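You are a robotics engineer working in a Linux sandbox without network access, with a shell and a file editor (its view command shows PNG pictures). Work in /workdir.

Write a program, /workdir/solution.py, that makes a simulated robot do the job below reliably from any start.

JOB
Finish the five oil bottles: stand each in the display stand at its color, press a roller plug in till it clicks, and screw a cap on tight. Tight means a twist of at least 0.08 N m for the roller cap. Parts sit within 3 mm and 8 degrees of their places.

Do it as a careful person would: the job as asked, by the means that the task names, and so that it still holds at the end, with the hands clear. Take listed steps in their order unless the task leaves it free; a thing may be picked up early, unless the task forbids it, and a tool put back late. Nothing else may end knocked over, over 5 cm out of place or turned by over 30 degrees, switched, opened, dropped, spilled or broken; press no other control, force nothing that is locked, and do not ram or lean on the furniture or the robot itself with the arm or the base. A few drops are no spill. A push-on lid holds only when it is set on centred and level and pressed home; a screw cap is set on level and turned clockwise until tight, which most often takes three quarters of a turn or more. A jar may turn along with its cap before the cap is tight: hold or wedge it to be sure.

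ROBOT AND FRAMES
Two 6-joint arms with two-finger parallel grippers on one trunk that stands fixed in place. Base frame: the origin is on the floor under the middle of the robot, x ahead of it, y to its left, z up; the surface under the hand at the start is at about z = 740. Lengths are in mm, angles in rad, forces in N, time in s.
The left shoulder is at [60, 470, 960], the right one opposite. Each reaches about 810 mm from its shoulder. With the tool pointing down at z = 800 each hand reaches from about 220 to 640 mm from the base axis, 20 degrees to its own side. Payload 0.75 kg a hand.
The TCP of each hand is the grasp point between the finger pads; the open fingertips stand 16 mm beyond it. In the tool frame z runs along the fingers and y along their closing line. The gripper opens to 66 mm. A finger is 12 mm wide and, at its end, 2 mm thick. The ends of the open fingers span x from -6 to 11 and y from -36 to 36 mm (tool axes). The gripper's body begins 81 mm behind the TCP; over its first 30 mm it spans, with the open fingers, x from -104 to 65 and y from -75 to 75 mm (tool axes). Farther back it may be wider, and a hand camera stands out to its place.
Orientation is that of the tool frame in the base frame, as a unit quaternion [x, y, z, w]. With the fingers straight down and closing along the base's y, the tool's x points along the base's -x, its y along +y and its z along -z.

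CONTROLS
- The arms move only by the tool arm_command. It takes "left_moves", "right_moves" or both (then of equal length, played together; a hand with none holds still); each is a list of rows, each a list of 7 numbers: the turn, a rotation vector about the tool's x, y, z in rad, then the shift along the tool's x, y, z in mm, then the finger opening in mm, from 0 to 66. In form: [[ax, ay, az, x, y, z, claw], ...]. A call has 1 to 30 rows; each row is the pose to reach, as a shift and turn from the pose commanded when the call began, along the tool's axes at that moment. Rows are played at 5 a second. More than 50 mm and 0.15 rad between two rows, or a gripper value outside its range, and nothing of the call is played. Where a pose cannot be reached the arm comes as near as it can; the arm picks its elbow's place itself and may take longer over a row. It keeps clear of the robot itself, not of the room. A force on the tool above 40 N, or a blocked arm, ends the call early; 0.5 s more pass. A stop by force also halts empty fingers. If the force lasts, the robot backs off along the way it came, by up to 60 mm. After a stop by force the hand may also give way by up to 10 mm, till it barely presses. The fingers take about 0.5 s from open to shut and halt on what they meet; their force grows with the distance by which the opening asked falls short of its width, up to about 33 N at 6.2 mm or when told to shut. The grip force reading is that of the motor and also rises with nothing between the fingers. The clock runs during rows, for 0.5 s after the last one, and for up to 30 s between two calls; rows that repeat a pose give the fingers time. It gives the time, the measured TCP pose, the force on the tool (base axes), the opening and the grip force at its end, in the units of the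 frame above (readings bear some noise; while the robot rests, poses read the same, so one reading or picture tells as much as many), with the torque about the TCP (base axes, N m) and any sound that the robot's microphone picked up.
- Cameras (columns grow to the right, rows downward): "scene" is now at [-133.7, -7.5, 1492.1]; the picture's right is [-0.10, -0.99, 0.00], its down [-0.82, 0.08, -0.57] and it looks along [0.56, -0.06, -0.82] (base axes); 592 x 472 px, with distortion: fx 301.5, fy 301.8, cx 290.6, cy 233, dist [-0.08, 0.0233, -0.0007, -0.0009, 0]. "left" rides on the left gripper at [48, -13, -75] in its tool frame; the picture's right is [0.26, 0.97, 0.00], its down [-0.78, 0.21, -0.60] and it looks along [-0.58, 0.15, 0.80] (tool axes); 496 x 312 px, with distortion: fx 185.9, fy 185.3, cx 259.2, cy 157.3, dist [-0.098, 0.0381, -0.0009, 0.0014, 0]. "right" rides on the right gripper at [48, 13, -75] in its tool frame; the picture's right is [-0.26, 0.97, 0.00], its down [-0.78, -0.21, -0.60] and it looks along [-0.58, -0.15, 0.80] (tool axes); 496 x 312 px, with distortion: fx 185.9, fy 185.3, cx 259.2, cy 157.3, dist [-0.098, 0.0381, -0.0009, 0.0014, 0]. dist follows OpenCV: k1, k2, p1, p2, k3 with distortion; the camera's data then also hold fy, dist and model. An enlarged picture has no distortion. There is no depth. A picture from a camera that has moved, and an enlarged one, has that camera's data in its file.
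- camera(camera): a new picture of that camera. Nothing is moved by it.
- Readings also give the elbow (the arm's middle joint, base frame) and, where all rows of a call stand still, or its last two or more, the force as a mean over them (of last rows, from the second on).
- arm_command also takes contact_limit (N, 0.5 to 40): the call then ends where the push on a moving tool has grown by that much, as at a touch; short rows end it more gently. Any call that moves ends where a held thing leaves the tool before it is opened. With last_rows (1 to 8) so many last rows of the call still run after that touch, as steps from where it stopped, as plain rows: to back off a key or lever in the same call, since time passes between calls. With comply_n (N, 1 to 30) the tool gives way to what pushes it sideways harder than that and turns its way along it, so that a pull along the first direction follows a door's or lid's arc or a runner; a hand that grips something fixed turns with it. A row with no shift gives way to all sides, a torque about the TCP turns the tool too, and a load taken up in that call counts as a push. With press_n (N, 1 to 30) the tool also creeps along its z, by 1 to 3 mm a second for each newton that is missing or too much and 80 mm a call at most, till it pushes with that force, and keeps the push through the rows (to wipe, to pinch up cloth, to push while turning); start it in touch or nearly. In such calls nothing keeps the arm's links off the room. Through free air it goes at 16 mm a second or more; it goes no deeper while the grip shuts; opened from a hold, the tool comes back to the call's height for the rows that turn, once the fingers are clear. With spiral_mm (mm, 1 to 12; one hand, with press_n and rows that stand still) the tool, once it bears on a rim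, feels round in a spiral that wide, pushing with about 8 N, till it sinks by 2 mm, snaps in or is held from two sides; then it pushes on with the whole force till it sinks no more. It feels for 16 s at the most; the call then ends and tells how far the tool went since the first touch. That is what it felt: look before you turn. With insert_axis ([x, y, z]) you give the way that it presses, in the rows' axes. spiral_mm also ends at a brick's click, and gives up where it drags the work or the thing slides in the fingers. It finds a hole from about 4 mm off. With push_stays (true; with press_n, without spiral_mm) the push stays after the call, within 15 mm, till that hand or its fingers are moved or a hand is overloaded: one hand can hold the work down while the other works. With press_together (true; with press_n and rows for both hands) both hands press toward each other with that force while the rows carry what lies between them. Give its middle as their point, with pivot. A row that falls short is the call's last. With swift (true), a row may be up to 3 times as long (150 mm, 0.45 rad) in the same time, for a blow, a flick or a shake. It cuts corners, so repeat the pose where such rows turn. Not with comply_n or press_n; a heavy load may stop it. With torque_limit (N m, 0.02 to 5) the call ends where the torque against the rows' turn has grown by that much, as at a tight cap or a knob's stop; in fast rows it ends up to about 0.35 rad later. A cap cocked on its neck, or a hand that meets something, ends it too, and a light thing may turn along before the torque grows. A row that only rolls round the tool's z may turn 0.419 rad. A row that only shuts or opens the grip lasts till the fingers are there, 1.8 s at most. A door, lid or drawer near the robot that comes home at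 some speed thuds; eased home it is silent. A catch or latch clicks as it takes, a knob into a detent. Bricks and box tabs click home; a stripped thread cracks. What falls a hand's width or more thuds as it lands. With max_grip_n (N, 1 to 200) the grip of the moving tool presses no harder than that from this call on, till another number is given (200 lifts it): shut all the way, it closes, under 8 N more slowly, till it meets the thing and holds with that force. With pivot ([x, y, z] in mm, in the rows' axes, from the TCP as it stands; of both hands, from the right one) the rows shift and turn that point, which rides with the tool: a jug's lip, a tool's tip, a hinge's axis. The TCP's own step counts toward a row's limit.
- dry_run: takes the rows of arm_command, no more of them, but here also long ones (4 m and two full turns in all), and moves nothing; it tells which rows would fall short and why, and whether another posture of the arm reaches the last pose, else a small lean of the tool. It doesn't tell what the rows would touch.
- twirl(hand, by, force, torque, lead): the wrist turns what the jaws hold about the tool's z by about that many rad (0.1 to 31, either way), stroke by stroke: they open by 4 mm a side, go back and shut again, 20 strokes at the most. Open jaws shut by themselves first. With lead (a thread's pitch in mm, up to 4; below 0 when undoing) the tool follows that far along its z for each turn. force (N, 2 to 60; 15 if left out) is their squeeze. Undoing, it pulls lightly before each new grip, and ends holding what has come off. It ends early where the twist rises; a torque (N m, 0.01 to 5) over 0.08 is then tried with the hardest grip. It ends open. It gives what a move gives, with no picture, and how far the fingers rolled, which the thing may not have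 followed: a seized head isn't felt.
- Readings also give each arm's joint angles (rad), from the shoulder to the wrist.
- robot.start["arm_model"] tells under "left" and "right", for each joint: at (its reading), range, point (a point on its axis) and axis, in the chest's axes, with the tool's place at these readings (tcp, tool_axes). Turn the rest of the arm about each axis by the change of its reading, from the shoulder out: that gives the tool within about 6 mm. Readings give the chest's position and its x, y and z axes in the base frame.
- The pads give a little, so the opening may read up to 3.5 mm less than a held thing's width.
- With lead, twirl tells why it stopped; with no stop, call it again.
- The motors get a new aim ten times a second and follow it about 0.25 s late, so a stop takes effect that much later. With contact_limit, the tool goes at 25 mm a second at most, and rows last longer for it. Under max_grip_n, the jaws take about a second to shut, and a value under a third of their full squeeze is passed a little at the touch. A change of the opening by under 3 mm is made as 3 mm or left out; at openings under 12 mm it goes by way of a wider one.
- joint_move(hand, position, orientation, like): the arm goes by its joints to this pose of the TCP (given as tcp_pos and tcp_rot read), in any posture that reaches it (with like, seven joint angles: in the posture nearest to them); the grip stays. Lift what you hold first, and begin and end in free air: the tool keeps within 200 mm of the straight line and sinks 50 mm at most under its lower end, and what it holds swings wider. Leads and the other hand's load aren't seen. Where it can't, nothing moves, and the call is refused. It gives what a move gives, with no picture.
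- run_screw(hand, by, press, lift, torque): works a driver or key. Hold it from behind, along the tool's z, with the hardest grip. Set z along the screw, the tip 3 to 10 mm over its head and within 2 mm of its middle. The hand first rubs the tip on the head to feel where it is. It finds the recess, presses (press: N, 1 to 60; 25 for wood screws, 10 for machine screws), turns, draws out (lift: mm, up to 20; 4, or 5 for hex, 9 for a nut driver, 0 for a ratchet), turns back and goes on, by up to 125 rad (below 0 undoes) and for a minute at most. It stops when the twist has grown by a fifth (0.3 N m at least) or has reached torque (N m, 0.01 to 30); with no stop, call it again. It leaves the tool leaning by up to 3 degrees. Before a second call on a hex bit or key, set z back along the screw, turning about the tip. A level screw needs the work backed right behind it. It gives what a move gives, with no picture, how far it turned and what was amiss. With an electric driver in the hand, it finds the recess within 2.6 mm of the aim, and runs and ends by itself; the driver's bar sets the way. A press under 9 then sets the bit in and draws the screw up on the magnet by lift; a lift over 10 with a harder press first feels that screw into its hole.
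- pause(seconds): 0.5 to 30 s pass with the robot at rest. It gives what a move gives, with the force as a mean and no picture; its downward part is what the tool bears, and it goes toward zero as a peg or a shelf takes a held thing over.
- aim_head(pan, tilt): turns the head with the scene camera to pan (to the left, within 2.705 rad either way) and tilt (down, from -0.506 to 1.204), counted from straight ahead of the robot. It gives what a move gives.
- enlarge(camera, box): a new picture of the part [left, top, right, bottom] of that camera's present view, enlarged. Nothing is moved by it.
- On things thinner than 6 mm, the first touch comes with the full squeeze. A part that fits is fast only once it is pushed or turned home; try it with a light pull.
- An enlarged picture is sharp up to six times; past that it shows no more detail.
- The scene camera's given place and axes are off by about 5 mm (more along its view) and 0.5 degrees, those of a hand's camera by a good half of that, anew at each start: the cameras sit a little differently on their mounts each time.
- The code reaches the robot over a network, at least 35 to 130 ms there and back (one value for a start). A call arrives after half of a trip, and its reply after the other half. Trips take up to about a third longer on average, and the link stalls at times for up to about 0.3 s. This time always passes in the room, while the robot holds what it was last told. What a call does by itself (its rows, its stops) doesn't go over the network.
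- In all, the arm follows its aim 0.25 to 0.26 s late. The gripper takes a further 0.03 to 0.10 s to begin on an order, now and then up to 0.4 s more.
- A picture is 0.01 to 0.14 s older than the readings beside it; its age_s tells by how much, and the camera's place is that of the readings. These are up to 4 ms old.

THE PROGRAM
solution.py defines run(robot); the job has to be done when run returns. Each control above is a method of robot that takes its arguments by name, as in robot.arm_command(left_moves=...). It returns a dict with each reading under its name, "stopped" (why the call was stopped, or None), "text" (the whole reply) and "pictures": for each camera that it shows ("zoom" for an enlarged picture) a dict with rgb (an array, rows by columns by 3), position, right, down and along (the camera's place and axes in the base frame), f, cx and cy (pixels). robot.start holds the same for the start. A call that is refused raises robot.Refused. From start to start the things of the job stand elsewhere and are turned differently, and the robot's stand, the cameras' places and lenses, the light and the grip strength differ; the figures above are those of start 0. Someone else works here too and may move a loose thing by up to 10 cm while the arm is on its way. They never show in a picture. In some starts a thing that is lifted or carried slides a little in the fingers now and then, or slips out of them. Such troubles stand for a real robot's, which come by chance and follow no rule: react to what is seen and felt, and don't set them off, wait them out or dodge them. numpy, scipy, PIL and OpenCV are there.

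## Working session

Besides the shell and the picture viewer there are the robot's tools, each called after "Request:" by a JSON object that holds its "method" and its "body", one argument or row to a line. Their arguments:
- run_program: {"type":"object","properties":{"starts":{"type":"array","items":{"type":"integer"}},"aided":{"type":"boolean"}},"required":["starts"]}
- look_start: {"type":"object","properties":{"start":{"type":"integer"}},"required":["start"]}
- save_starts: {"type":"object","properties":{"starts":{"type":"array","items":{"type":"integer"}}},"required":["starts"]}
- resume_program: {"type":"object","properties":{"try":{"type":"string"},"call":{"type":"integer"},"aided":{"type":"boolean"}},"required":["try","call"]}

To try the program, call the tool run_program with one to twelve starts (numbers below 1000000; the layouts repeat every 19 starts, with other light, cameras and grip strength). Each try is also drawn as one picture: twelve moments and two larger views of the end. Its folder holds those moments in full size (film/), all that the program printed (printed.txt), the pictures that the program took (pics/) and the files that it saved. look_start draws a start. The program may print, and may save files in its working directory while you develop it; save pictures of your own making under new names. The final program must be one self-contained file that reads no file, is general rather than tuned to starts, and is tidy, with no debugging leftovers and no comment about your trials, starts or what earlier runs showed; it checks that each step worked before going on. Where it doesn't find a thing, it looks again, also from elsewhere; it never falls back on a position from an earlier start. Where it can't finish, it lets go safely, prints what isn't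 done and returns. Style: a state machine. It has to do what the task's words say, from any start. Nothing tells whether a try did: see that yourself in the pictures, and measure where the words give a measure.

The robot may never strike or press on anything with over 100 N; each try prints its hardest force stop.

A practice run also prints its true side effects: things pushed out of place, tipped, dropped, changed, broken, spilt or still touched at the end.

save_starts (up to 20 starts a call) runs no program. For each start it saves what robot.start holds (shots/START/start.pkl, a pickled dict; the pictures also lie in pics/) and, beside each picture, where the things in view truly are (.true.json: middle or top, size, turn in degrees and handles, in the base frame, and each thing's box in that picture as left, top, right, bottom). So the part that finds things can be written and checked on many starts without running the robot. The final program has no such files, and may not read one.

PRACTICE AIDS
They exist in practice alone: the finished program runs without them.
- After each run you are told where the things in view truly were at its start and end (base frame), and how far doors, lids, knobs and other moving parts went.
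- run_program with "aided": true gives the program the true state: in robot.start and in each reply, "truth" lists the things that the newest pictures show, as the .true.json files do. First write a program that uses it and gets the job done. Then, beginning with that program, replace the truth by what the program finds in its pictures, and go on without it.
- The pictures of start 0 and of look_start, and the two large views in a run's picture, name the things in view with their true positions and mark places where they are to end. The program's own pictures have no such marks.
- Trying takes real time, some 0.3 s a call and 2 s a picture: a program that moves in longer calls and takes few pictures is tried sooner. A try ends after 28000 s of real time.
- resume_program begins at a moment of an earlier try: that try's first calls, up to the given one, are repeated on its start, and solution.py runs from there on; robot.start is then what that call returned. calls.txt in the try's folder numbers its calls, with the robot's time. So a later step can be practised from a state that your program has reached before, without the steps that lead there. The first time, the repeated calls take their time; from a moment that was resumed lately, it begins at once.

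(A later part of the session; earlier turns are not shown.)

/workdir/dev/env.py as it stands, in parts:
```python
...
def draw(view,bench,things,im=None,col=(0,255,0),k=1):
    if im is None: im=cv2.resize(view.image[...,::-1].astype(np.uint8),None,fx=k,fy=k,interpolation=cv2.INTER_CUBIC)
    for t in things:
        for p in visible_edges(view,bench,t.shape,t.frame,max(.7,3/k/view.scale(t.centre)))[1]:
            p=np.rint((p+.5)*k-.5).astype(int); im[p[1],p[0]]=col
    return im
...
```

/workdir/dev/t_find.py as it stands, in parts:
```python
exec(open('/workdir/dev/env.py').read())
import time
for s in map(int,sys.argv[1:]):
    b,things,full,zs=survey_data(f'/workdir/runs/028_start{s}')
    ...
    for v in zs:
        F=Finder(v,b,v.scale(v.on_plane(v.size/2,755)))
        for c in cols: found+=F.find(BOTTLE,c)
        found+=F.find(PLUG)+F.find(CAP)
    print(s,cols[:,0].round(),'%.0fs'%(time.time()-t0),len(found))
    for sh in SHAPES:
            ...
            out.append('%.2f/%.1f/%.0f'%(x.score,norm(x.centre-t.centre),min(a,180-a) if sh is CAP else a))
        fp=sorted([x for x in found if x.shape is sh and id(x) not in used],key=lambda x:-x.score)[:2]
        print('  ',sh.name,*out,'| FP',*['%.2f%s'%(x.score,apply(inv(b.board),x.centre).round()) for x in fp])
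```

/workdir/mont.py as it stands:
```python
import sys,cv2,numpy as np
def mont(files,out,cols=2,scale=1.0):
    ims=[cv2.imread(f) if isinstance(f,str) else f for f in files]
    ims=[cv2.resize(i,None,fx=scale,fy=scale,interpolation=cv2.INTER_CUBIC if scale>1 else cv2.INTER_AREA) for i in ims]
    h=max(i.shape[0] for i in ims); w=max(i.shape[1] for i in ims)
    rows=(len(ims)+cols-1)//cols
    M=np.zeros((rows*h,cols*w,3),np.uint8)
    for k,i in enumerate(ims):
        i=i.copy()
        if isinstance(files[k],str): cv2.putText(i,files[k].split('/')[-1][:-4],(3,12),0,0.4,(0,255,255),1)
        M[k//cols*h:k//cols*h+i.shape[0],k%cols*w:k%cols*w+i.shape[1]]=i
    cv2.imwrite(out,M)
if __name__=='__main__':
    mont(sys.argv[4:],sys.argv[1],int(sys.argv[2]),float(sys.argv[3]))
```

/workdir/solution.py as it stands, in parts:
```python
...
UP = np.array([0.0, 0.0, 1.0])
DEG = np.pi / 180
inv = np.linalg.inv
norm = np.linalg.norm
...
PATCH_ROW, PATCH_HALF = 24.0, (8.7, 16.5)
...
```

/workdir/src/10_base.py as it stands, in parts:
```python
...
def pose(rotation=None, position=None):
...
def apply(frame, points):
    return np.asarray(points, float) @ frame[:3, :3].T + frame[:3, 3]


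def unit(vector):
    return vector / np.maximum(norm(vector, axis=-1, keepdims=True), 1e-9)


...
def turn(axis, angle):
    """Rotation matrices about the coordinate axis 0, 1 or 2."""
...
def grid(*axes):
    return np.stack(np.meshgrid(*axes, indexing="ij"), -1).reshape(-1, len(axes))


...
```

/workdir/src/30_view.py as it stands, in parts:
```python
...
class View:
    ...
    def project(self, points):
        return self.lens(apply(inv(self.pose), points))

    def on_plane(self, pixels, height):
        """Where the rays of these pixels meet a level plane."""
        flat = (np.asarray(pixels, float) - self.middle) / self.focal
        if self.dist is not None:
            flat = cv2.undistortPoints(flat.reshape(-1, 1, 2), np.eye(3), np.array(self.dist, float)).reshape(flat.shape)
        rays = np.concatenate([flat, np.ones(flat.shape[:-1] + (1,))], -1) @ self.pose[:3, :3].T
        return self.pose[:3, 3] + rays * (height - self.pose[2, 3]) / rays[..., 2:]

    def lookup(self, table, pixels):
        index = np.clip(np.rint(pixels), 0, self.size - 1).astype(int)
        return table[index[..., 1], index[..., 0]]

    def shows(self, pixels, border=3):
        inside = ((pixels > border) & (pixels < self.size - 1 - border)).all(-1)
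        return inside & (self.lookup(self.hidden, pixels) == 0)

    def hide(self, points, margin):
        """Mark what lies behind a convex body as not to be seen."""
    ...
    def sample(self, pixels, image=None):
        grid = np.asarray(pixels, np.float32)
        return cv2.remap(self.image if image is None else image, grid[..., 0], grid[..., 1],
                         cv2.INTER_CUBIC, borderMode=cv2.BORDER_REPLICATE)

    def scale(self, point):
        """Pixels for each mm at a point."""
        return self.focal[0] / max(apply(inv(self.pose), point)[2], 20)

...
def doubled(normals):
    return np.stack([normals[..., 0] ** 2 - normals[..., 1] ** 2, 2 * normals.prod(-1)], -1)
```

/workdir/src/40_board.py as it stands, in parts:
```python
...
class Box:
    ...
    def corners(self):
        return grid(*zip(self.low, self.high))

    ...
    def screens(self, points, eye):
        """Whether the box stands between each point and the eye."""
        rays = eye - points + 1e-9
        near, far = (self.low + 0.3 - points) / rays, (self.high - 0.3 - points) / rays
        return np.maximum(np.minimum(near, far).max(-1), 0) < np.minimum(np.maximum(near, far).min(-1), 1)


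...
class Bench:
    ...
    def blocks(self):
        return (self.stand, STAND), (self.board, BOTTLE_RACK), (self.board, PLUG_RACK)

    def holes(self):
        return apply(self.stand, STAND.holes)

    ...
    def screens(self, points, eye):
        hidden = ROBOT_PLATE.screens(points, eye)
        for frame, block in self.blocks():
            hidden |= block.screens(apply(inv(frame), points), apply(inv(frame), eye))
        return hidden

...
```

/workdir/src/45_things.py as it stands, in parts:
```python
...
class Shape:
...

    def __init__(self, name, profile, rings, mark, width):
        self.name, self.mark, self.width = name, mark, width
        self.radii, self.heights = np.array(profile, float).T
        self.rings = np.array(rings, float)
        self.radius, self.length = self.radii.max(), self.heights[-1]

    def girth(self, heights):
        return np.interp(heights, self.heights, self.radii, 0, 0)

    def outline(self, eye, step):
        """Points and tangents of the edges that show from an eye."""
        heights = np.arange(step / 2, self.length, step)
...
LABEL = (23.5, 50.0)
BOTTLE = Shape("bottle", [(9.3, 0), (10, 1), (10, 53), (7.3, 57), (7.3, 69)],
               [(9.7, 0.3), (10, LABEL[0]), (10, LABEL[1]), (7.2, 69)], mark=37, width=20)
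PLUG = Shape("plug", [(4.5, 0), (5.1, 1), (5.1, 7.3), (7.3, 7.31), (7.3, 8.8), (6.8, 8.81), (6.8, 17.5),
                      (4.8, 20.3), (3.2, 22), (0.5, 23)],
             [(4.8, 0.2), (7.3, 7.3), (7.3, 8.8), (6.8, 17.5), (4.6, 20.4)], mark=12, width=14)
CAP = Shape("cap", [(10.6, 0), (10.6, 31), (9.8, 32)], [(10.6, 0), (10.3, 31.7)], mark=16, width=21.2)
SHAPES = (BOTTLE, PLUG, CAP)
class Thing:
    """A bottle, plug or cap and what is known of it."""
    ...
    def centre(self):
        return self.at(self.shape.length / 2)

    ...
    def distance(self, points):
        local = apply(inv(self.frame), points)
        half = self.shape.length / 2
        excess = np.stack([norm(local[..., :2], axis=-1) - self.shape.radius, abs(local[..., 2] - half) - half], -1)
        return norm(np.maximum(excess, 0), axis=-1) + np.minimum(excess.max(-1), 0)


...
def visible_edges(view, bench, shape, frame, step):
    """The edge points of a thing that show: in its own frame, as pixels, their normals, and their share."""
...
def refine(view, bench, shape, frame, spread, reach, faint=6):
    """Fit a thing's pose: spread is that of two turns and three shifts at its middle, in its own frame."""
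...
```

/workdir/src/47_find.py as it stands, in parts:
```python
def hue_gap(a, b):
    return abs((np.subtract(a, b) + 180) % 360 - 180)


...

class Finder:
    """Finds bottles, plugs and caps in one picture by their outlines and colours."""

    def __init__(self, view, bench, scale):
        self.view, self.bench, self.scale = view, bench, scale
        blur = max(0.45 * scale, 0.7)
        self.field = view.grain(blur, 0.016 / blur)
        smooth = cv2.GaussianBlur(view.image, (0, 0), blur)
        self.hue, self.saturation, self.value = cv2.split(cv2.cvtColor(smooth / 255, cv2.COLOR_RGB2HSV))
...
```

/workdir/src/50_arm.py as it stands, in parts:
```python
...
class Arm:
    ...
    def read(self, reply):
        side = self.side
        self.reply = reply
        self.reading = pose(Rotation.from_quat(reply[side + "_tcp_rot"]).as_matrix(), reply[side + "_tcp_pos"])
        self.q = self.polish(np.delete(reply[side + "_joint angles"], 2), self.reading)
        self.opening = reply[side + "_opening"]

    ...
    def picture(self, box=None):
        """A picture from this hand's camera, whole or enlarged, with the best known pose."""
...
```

```bash
cd /workdir && cat > /tmp/a.py <<'E'
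exec(open('/workdir/dev/env.py').read())
data=pickle.load(open('/tmp/survey.pkl','rb'))
A=[];B=[];C=[]
for b,things,zs in data:
    k=0
    for t in things:
        if t.shape.name!='plug' or t.centre[2]<750 or t.upright: continue
        for v in zs:
            p=v.project(t.centre)
            if v.shows(p,55) and k<2:
                k+=1
                sc=v.scale(t.centre); F=Finder(v,b,sc); p=p.astype(int); sl=np.s_[p[1]-50:p[1]+50,p[0]-50:p[0]+50]
                sm=cv2.GaussianBlur(v.image,(0,0),1); br=(sm[...,2]-sm[...,1])/(sm[...,2]+sm[...,1])
                A.append(v.image[sl][...,::-1].astype(np.uint8)); B.append(np.dstack([np.clip(230+br[sl]*1200,0,255)]*3).astype(np.uint8)); C.append(np.dstack([norm(F.field[sl],axis=2)*255]*3).astype(np.uint8))
                break
mont(A+B+C,'/tmp/m.png',len(A),1.3)
E
python3 /tmp/a.py
```

```text
(no output)
```

View /tmp/m.png

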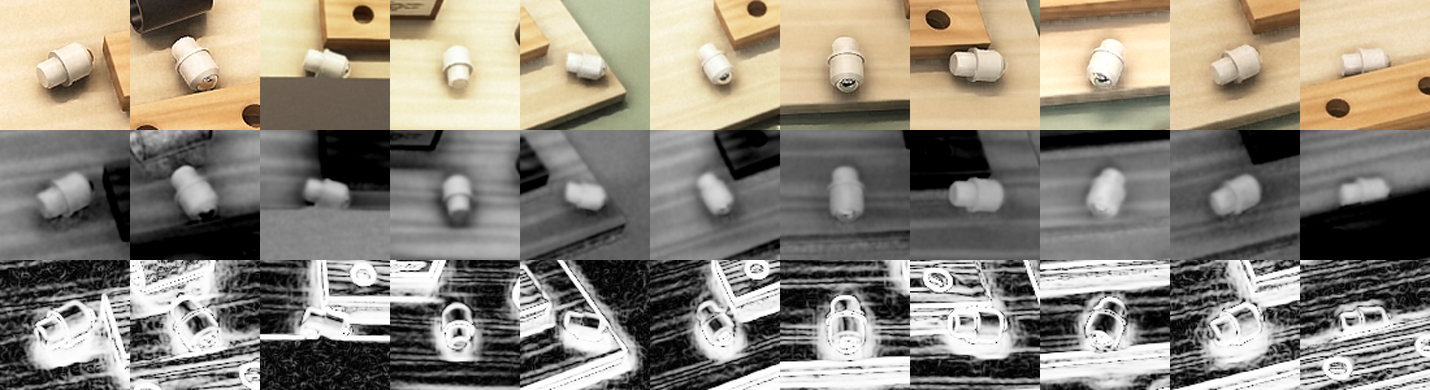

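```bash
cd /workdir && python3 - <<'E'
s=open('src/47_find.py').read()
s=s[:s.index('class Finder')]+'''def ramp(values, low, high):
    return np.clip((values - low) / (high - low), 0, 1).astype(np.float32)


class Finder:
    """Finds bottles, plugs and caps in one picture by matching their silhouettes to maps of their colours."""

    def __init__(self, view, bench, near):
        self.view, self.bench, self.scale = view, bench, view.scale(near)
        smooth = cv2.GaussianBlur(view.image, (0, 0), max(0.4 * self.scale, 0.6))
        self.hue, self.saturation, self.value = cv2.split(cv2.cvtColor(smooth / 255, cv2.COLOR_RGB2HSV))
        _, green, blue = cv2.split(smooth)
        size = int(40 * self.scale) | 1
        around = cv2.blur(cv2.morphologyEx(green, cv2.MORPH_CLOSE, np.ones((size, size))), (size, size))
        self.light = green / np.maximum(around, 0.6 * np.percentile(green, 90) + 1)
        self.blueness = (blue - green) / (blue + green + 1)
        self.unseen = view.hidden.copy()

    def paint(self, shape, colour):
        """Maps of where a thing's first and second colour show."""
        dark = ramp(self.light, 0.62, 0.42)
        if shape is CAP:
            return np.dstack([dark * ramp(self.saturation * ramp(self.value, 0.05, 0.2), 0.6, 0.45)] * 2)
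        if shape is PLUG:
            floor = np.percentile(self.blueness[self.light > 0.5], 30)
            return np.dstack([np.maximum(self.blueness - floor, 0) * ramp(self.light, 0.35, 0.55)
                              * ramp(self.blueness, 0.09, 0.06)] * 2)
        woody = ramp(hue_gap(colour[0], 40), 50, 25)
        tint = (ramp(hue_gap(self.hue, colour[0]) * (1 + woody), 40, 24) * (self.value > 0.13)
                * ramp(self.saturation - 0.35 * woody, 0.2, 0.3))
        return np.dstack([tint, dark * (1 - tint * ramp(self.light, 0.15, 0.25))])

    def seeds(self, shape, paint, wanted):
        """Pixels at which a blob of the paint has about the thing's size, the clearest first."""
        size = 0.55 * shape.radius * self.scale
        blob = cv2.GaussianBlur(paint, (0, 0), size) - cv2.GaussianBlur(paint, (0, 0), 2.5 * size)
        peaks = (blob == cv2.dilate(blob, np.ones((int(4 * size) | 1,) * 2))) & (blob > (0.006 if shape is PLUG else 0.12))
        pixels = np.argwhere(peaks)[np.argsort(-blob[peaks]), ::-1].astype(float)
        if not len(pixels):
            return pixels
        points = self.view.on_plane(pixels, self.bench.board[2, 3] + shape.radius)
        on_table = WORKTOP.distance(apply(inv(self.bench.board), points)) < 15
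        return pixels[on_table & (self.view.lookup(self.unseen, pixels) == 0) & wanted(points)]

    def resting(self, shape, pixel, yaw):
        """The frame in which a thing rests with its mark on this pixel; yaw None stands it up."""
        rise = shape.mark if yaw is None else shape.width / 2
        view, bench = self.view, self.bench
        point = view.on_plane(pixel, bench.floor(view.on_plane(pixel, bench.board[2, 3] + rise)) + rise)
        for frame, block in bench.blocks():
            sunk, above = (view.on_plane(pixel, frame[2, 3] + z + rise) for z in (block.holes[0, 2], block.top))
            if yaw is None and shape is not CAP and norm((apply(frame, block.holes) - sunk)[:, :2], axis=1).min() < 5:
                point = sunk
            elif block.distance(apply(inv(frame), above) - (rise + 3) * UP) < -2 > \\
                    block.distance(apply(inv(frame), point) - (rise - 3) * UP) - shape.radius / 2:
                point = above
        rotation = np.eye(3) if yaw is None else turn(2, yaw) @ turn(1, np.pi / 2)
        return pose(rotation, point - shape.mark * rotation[:, 2])

    def hulls(self, shape, frame):
        """The picture's polygons for the convex pieces of a thing."""
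        points = apply(frame, shape.skin)
        pixels, shown = self.view.project(points), ~self.bench.screens(points, self.view.pose[:3, 3])
        return [pixels[piece & shown] for piece in shape.pieces]

    def fit(self, shape, seed, paint):
        """The resting pose whose silhouette best covers the paint about a seed."""
        cell = self.view.scale(self.resting(shape, seed, 0.0)[:3, 3]) * shape.radius / 10
        half, slack = int(8 * shape.length / shape.radius) + 4, 12
        steps = np.arange(-half - slack, half + slack + 1) * cell
        window = seed + np.dstack(np.meshgrid(steps, steps))
        valid = (self.view.shows(window, 0) & (self.view.lookup(self.unseen, window) == 0)).astype(np.float32)
        seen = self.view.sample(window, paint)
        if shape is PLUG:
            away = norm(window - seed, axis=2) / cell
            low, high = np.percentile(seen[away > 20], 70), np.percentile(seen[away < 8], 70)
            seen = ramp((seen - low) / max(high - low, 0.015), 0.2, 0.75)
        seen = np.clip(seen, 0, 1) * valid[..., None]

        def tally(image, template):
            return cv2.matchTemplate(image, template.astype(np.float32), cv2.TM_CCORR)

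        def trial(yaw, pixel):
            zones = np.zeros((2 * half + 1,) * 2, np.uint8)
            frame = self.resting(shape, pixel, yaw)
            pieces = list(enumerate(self.hulls(shape, frame)))
            for k, hull in pieces[::1 if frame[:3, 2] @ (self.view.pose[:3, 3] - frame[:3, 3]) > shape.mark else -1]:
                fill(zones, (hull - pixel) / cell + half, 1 if k == 1 else 2)
            body = (zones > 0).astype(np.uint8)
            covered = tally(seen, np.dstack([zones == 1, zones == 2]))
            spilt = tally(seen.max(2), cv2.dilate(body, np.ones((7, 7))) - body)
            scores = covered / (np.maximum(tally(valid, body), 0.6 * body.sum()) + spilt + 10)
            return scores.max(), seed + (np.array(cv2.minMaxLoc(scores)[3]) - slack) * cell, yaw

        def best(trials, count):
            return sorted(trials, key=lambda result: -result[0])[:count]

        rough = best([trial(yaw, seed) for yaw in np.arange(0, 180 if shape is CAP else 360, 18) * DEG], 2)
        trials = [trial(yaw + change, pixel) for _, pixel, yaw in rough for change in np.arange(-12, 13, 6) * DEG]
        score, pixel, yaw = best(trials + [trial(None, trial(None, seed)[1])], 1)[0]
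        thing = Thing(shape, self.resting(shape, pixel, yaw))
        thing.score = score
        return thing

    def find(self, shape, colour=None, wanted=lambda points: True):
        paint = self.paint(shape, colour)
        seeds = self.seeds(shape, paint[..., 0], wanted)[:4 if shape is BOTTLE else 10]
        return [self.fit(shape, seed, paint) for seed in seeds]

    def explain(self, thing):
        """Take a thing's pixels out of the search for others."""
        for hull in self.hulls(thing.shape, thing.frame):
            fill(self.unseen, hull, 1)
'''
open('src/47_find.py','w').write(s)
s=open('src/30_view.py').read()
s+='''

def fill(image, pixels, value):
    """Paint the convex hull of some pixels."""
    if len(pixels) > 2:
        cv2.fillConvexPoly(image, cv2.convexHull(np.clip(16 * pixels, -1e5, 1e5).astype(np.int32)), value, shift=4)
'''
open('src/30_view.py','w').write(s)
s=open('src/45_things.py').read()
s=s.replace("rings, mark, width):","rings, cuts, mark, width):")
s=s.replace('''self.heights[-1]
''','''self.heights[-1]
        levels = np.unique(np.r_[self.heights, cuts, np.arange(0, self.length, 4)])
        spokes = turn(2, np.arange(20) * np.pi / 10)[:, None, :, 0]
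        self.skin = (spokes * self.girth(levels)[:, None] + levels[:, None] * UP).reshape(-1, 3)
        self.pieces = [(self.skin[:, 2] >= low) & (self.skin[:, 2] <= high)
                       for low, high in zip((0, *cuts), (*cuts, self.length))]
''')
s=s.replace("69)], mark=37","69)], LABEL + (57,), mark=37").replace("20.4)], mark","20.4)], (7.3, 8.81), mark").replace("31.7)], mark","31.7)], (), mark")
open('src/45_things.py','w').write(s)
s=open('dev/t_find.py').read()
s=s.replace('''        F=Finder(v,b,v.scale(v.on_plane(v.size/2,755)))
        for c in cols: found+=F.find(BOTTLE,c)
        found+=F.find(PLUG)+F.find(CAP)
''','''        v.hide(grid([100,182],[-600,600],[835]),3)
        F=Finder(v,b,v.on_plane(v.size/2,755))
        for sh,c in [(BOTTLE,c) for c in cols]+[(CAP,None),(PLUG,None)]:
            new=F.find(sh,c); found+=new
            for x in new:
                if x.score>.55: F.explain(x)
''')
open('dev/t_find.py','w').write(s)
E
export OMP_NUM_THREADS=1 OPENBLAS_NUM_THREADS=1; python3 dev/t_find.py 40 42 43 > /tmp/o1 2>&1 & python3 dev/t_find.py 45 46 50 > /tmp/o2 2>&1; wait; cat /tmp/o1 /tmp/o2
```

```text
40 [211.  52. 355. 113. 300.] 10s 131
   bottle 0.77/0.8/0 0.78/0.6/0 MISS[269. -32. 783.] 0.49/13.5/124 0.72/0.7/0 | FP 0.64[24. 51. 34.] 0.62[ 24. -88.  34.]
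   plug 0.45/1.4/16 0.71/5.2/90 0.70/1.5/3 0.54/1.8/1 hid | FP 0.77[17.  5. 35.] 0.77[17. -5. 35.]
   cap 0.82/13.3/90 0.73/1.7/1 0.91/1.7/0 0.75/2.7/9 0.89/1.8/0 | FP 0.74[ 153. -490.    2.] 0.74[  75. -460.    2.]
42 [207.  60. 352. 113. 290.] 11s 137
   bottle 0.61/0.5/0 0.75/1.9/179 MISS[235. -29. 783.] 0.78/1.2/0 hid | FP 0.68[-98.  81.  10.] 0.64[-98.  79.  10.]
   plug 0.65/0.3/168 0.51/5.1/90 0.53/4.7/90 0.54/2.6/170 0.39/4.2/90 | FP 0.77[18.  5. 35.] 0.77[17. -4. 35.]
   cap 0.80/2.2/0 0.83/2.5/0 0.87/1.8/0 0.73/10.6/1 0.81/1.8/2 | FP 0.75[ 220. -544.    2.] 0.74[ 173. -514.    2.]
43 [209.  55. 349. 120. 286.] 11s 144
   bottle 0.53/11.4/0 0.82/1.1/0 0.59/1.2/0 0.72/0.7/0 0.76/0.6/0 | FP 0.64[24. 51. 34.] 0.61[23. 51. 34.]
   plug 0.84/2.1/174 0.74/0.4/1 0.66/0.2/9 0.73/1.4/3 hid | FP 0.81[18. -6. 35.] 0.77[17.  5. 35.]
   cap 0.75/3.9/4 0.77/3.1/0 0.83/4.2/4 0.79/8.6/2 0.73/12.2/1 | FP 0.79[  78. -397.    2.] 0.73[ 168. -416.    2.]
45 [213.  50. 352. 120. 289.] 12s 138
   bottle 0.67/1.5/0 0.85/1.2/0 0.66/1.5/0 0.77/1.9/0 0.80/1.5/0 | FP 0.63[ 23. -42.  34.] 0.63[23. 51. 34.]
   plug 0.75/4.7/90 0.82/2.5/1 0.71/1.6/0 0.80/2.4/1 0.85/5.3/156 | FP 0.83[17. -6. 35.] 0.74[201. 106.  -2.]
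   cap 0.82/3.0/1 0.84/2.6/0 0.85/2.3/1 0.85/2.0/10 0.80/3.5/7 | FP 0.80[  32. -462.    2.] 0.79[ 171. -519.    2.]
46 [211.  60. 345. 121. 292.] 10s 136
   bottle 0.69/1.7/0 0.79/0.7/0 0.66/1.2/0 0.69/1.3/0 0.72/1.2/180 | FP 0.61[23. 50. 35.] 0.59[22. 52. 34.]
   plug 0.63/1.1/0 0.83/2.1/1 0.73/1.8/0 0.74/4.7/90 0.84/1.4/2 | FP 0.78[17. -4. 35.] 0.77[17. -5. 35.]
   cap 0.80/9.0/2 0.90/2.2/1 0.85/2.5/0 0.93/1.5/0 0.81/1.6/1 | FP 0.79[  29. -561.    2.] 0.77[  72. -494.    2.]
50 [213.  50. 354. 117. 295.] 11s 140
   bottle 0.75/1.3/0 0.77/0.5/179 0.64/1.1/0 0.80/1.0/0 0.78/1.5/0 | FP 0.67[-92.  52.  10.] 0.61[22. 52. 34.]
   plug 0.77/1.8/2 0.82/1.1/180 0.61/2.7/158 0.65/1.8/8 0.65/4.6/90 | FP 0.84[17.  6. 35.] 0.78[16. -5. 35.]
   cap 0.86/3.1/0 0.87/2.0/2 0.76/2.3/3 0.89/2.5/5 0.82/3.7/6 | FP 0.78[  16. -442.    2.] 0.77[  -9. -560.    2.]
```

```bash
cd /workdir && python3 - <<'E'
s=open('dev/t_find.py').read()
s=s.replace("import time","import time\nims=[]")
s=s.replace("            for x in new:\n","            pt=F.paint(sh,c)*(1-F.unseen[...,None])\n            for x in new:\n                x.v,x.p=v,pt\n")
s=s.replace("        fp=sorted","""            if (norm(x.centre-t.centre)>4 or 12<a<175):
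                p=np.clip(x.v.project(t.centre).astype(int),65,x.v.size-65); sl=np.s_[p[1]*2-130:p[1]*2+130,p[0]*2-130:p[0]*2+130]
                q=cv2.resize((np.dstack([x.p[...,0],x.p[...,1],x.p[...,1]])*(2000 if sh is PLUG else 255)).clip(0,255).astype(np.uint8),None,fx=2,fy=2)
                ims.append(np.vstack([draw(x.v,b,[x],k=2,col=(255,0,0))[sl],q[sl]]))
        fp=sorted""")
s+="if ims: mont(ims[:14],'/tmp/m%s.png'%sys.argv[1],7,.8)\n"
open('dev/t_find.py','w').write(s)
E
export OMP_NUM_THREADS=1 OPENBLAS_NUM_THREADS=1; python3 dev/t_find.py 40 42 43 > /tmp/o1 2>&1; tail -3 /tmp/o1
```

```text
   bottle 0.53/11.4/0 0.82/1.1/0 0.59/1.2/0 0.72/0.7/0 0.76/0.6/0 | FP 0.64[24. 51. 34.] 0.61[23. 51. 34.]
   plug 0.84/2.1/174 0.74/0.4/1 0.66/0.2/9 0.73/1.4/3 hid | FP 0.81[18. -6. 35.] 0.77[17.  5. 35.]
   cap 0.75/3.9/4 0.77/3.1/0 0.83/4.2/4 0.79/8.6/2 0.73/12.2/1 | FP 0.79[  78. -397.    2.] 0.73[ 168. -416.    2.]
```

View /tmp/m40.png

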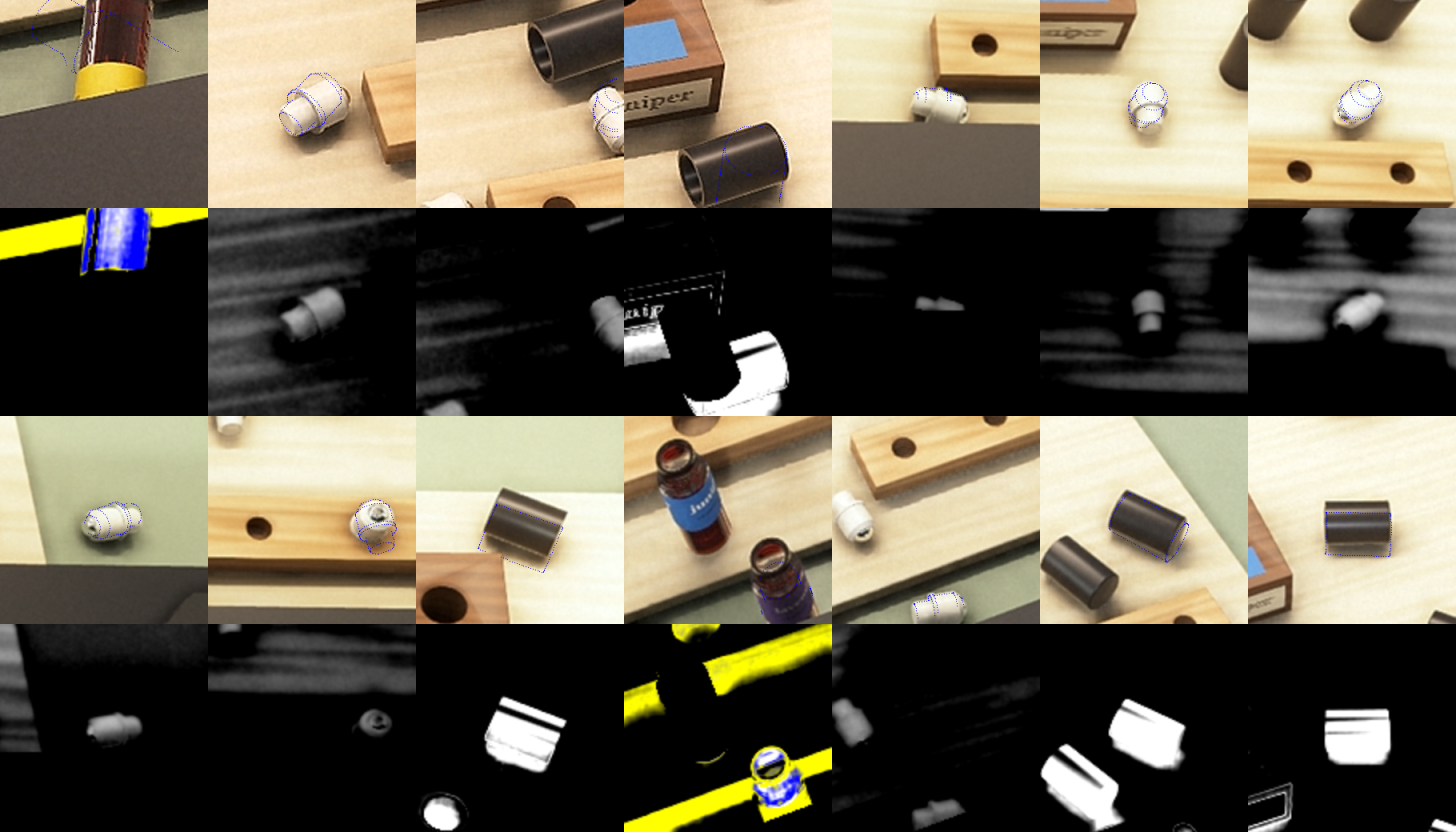

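```bash
cd /workdir && python3 - <<'E'
s=open('src/47_find.py').read()
s=s.replace('''        self.unseen = view.hidden.copy()
''','''        self.unseen = view.hidden.copy()
        self.patches = np.zeros_like(view.hidden)
        for patch in PATCHES:
            fill(self.patches, view.project(apply(bench.stand, Box(patch - PATCH_HALF * 1.15, patch + PATCH_HALF * 1.15).corners())), 1)
        self.lines = self.sharp_edges()

    def sharp_edges(self):
        """For eight directions, a map of where an edge runs that is too sharp for a shadow."""
        logs, blur = np.log(self.view.image + 30), max(0.3 * self.scale, 0.7)
        fine, coarse = (np.stack(np.gradient(cv2.GaussianBlur(logs, (0, 0), size), axis=(1, 0)), -1)
                        for size in (blur, 3.5 * blur))
        strength = ramp(norm(fine, axis=(2, 3)) - 1.15 * norm(coarse, axis=(2, 3)), 0.002 / blur, 0.012 / blur)
        direction = unit(doubled(fine).sum(2))
        disc = cv2.getStructuringElement(cv2.MORPH_ELLIPSE, (int(max(1.2 * self.scale, 2)) | 1,) * 2)
        return np.dstack([cv2.GaussianBlur(cv2.dilate(strength * ramp(direction @ wanted, 0.55, 0.85), disc), (0, 0), blur)
                          for wanted in turn(2, np.arange(8) * np.pi / 4)[:, :2, 0]])

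    def outlined(self, shape, frame, shifts):
        """The share of a thing's outline that lies on edges, for each shift in the picture."""
        _, pixels, normals, share = visible_edges(self.view, self.bench, shape, frame, shape.radius / 4)
        if share < 0.3:
            return np.zeros(shifts.shape[:-1])
        bins = np.rint(np.arctan2(normals[:, 1], normals[:, 0]) * 8 / np.pi).astype(int) % 8
        index = np.clip(np.rint(pixels + shifts[..., None, :]), 0, self.view.size - 1).astype(int)
        return self.lines[index[..., 1], index[..., 0], bins].mean(-1) * min(1, 0.4 + 0.75 * share)
''')
s=s.replace("ramp(self.light, 0.62, 0.42)","ramp(self.light, 0.58, 0.36)")
s=s.replace("0.09, 0.06)]","0.09, 0.06) * (1 - self.patches)]")
s=s.replace("0.35 * woody, 0.2, 0.3))","0.35 * woody, 0.2, 0.3) * (1 - self.patches))")
s=s.replace("(self.value > 0.13)","ramp(self.value, 0.12, 0.2) * ramp(self.light, 0.08, 0.16)")
s=s.replace('''            scores = covered / (np.maximum(tally(valid, body), 0.6 * body.sum()) + spilt + 10)
''','''            overlap = covered / (np.maximum(tally(valid, body), 0.8 * body.sum()) + spilt + 10)
            scores = 0.4 * overlap + 0.6 * self.outlined(shape, frame, window[half:-half, half:-half] - pixel)
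            if self.precarious(Thing(shape, frame)):
                scores -= 0.08
''')
s=s.replace('''    def hulls(''','''    def precarious(self, thing):
        """Whether a thing would be perched on a block, or a plug balanced on its stem."""
        foot = thing.at(0) if thing.upright else thing.centre - UP * thing.shape.width / 2
        rise = foot[2] - self.bench.floor(foot)
        return rise > 10 or (thing.shape is PLUG and thing.upright and rise < 2)

    def hulls(''')
s=s.replace("18) * DEG], 2)","15) * DEG], 3)").replace("np.arange(-12, 13, 6)","np.arange(-5, 6, 5)")
open('src/47_find.py','w').write(s)
s=open('dev/t_find.py').read()
s=s.replace("if x.score>.55: F.explain(x)","if x.score>.6 and (c is None or x.score==max(y.score for y in new)): F.explain(x)").replace("or 12<a<175","or 12<a<168")
open('dev/t_find.py','w').write(s)
E
export OMP_NUM_THREADS=1 OPENBLAS_NUM_THREADS=1; python3 dev/t_find.py 40 42 43 > /tmp/o1 2>&1 & python3 dev/t_find.py 45 46 50 > /tmp/o2 2>&1; wait; cat /tmp/o1 /tmp/o2
```

```text
40 [211.  52. 355. 113. 300.] 20s 122
   bottle 0.84/1.2/0 0.67/0.5/0 0.80/1.1/0 MISS[212. 155. 750.] 0.84/1.1/0 | FP 0.45[ 217. -493.    1.] 0.44[-153.  251.    1.]
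   plug 0.61/1.1/0 0.66/2.4/1 0.59/1.7/1 0.62/1.8/0 hid | FP 0.57[237. 199.  -2.] 0.53[ 238. -476.   -2.]
   cap 0.83/1.6/2 0.80/1.3/2 0.94/1.8/0 0.80/2.1/3 0.94/1.2/0 | FP 0.63[ 124. -481.    2.] 0.62[ 175. -491.    2.]
42 [207.  60. 352. 113. 290.] 20s 129
   bottle 0.74/0.9/0 0.75/0.4/179 0.74/1.4/0 0.85/1.3/0 hid | FP 0.43[-84. 338.   1.] 0.36[ 221. -478.    1.]
   plug 0.36/3.4/97 0.68/1.2/2 0.57/1.3/6 0.56/2.0/178 0.62/1.6/0 | FP 0.58[229. 180.  -2.] 0.58[230. 179.  -2.]
   cap 0.88/1.4/0 0.88/1.8/0 0.90/1.6/0 0.80/2.0/0 0.74/2.5/1 | FP 0.63[ 160. -502.    2.] 0.61[ 220. -550.    2.]
43 [209.  55. 349. 120. 286.] 19s 129
   bottle 0.58/0.5/0 0.70/1.0/0 0.74/0.6/0 0.81/0.7/0 0.83/0.7/0 | FP 0.27[-134.  242.    1.]
   plug 0.53/1.1/176 0.60/1.5/5 0.61/0.9/1 0.67/1.7/0 hid | FP 0.56[232. 209.  -2.] 0.49[223. 107.  -2.]
   cap 0.80/1.7/1 0.80/1.0/2 0.83/1.6/1 0.82/1.8/2 0.79/1.5/0 | FP 0.62[  74. -401.    2.] 0.61[-163.  162.    7.]
45 [213.  50. 352. 120. 289.] 19s 115
   bottle 0.79/0.6/0 0.72/0.5/0 0.77/1.0/0 0.81/1.9/0 0.88/0.7/0 | FP 0.44[242. 132.   1.] 0.43[ 218. -510.    1.]
   plug 0.74/2.2/1 0.71/1.9/1 0.84/1.6/0 0.75/2.4/0 0.70/1.8/1 | FP 0.57[202. 195.  -2.] 0.48[204. 107.  -2.]
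   cap 0.90/2.0/2 0.89/1.7/3 0.87/1.4/1 0.86/1.9/2 0.85/1.5/2 | FP 0.64[ 156. -506.    2.] 0.60[  35. -465.    2.]
46 [211.  60. 345. 121. 292.] 17s 122
   bottle 0.81/0.9/0 0.73/0.6/0 0.79/0.9/0 0.78/1.3/0 0.77/1.2/180 | FP 0.41[ 245. -484.    1.] 0.33[-76. 104.  25.]
   plug 0.81/1.1/0 0.69/2.0/2 0.83/1.3/0 0.70/0.6/1 0.73/1.4/1 | FP 0.59[ 224. -517.   -2.] 0.58[226. 183.  -2.]
   cap 0.83/1.6/1 0.88/1.7/1 0.89/1.9/1 0.93/1.1/0 0.86/1.8/2 | FP 0.64[ -16. -475.    2.] 0.61[  29. -561.    2.]
50 [213.  50. 354. 117. 295.] 20s 123
   bottle 0.81/1.0/0 0.74/0.5/179 0.80/1.2/0 0.87/0.5/0 0.87/1.0/0 | FP 0.43[ 239. -479.    1.] 0.42[ 216. -509.    1.]
   plug 0.73/1.8/4 0.83/0.8/176 0.61/1.8/12 0.57/1.0/4 0.63/4.7/169 | FP 0.57[251. 224.  -2.] 0.54[ 236. -521.   -2.]
   cap 0.90/2.4/1 0.89/2.2/0 0.80/1.0/2 0.92/1.7/0 0.83/1.1/1 | FP 0.66[   5. -430.    2.] 0.66[   6. -430.    2.]
```

```bash
cd /workdir && cat > /tmp/a.py <<'E'
exec(open('/workdir/dev/env.py').read())
data=pickle.load(open('/tmp/survey.pkl','rb'))
rows=[]
for b,things,zs in data:
    for t in things:
        if t.shape.name!='cap' or t.upright: continue
        for v in zs:
            p=v.project(t.centre)
            if v.shows(p,50):
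                fr,fit=refine(v,b,CAP,t.frame,[.1,.04,.5,2,2],3); o=Thing(CAP,fr)
                c=unit(v.pose[:3,3]-o.centre)@o.axis
                spokes=turn(2,np.arange(24)*np.pi/12)[:,None,:,0]
                pts=apply(fr,spokes*np.array([1,3,5,6.5,7.8,9.7])[:,None]+UP*32*(c>0))
                g=np.log(v.sample(v.project(pts),cv2.GaussianBlur(v.image,(0,0),.7)).mean(2)+8)
                lo,hi=np.percentile(g[:,:5],[10,90]); m=np.median(g[:,5])-np.percentile(g[:,:5],25)
                p=p.astype(int); im=cv2.resize((255*(v.image[p[1]-45:p[1]+45,p[0]-45:p[0]+45,::-1]/255)**.7).astype(np.uint8),None,fx=1.7,fy=1.7)
                cv2.putText(im,'%.2f %.2f %.2f'%(abs(c),hi-lo,m),(2,12),0,.5,(255,0,0)); rows.append((m,im)); break
mont([r[1] for r in sorted(rows,key=lambda r:r[0])],'/tmp/m.png',8)
E
python3 /tmp/a.py
```

```text
(no output)
```

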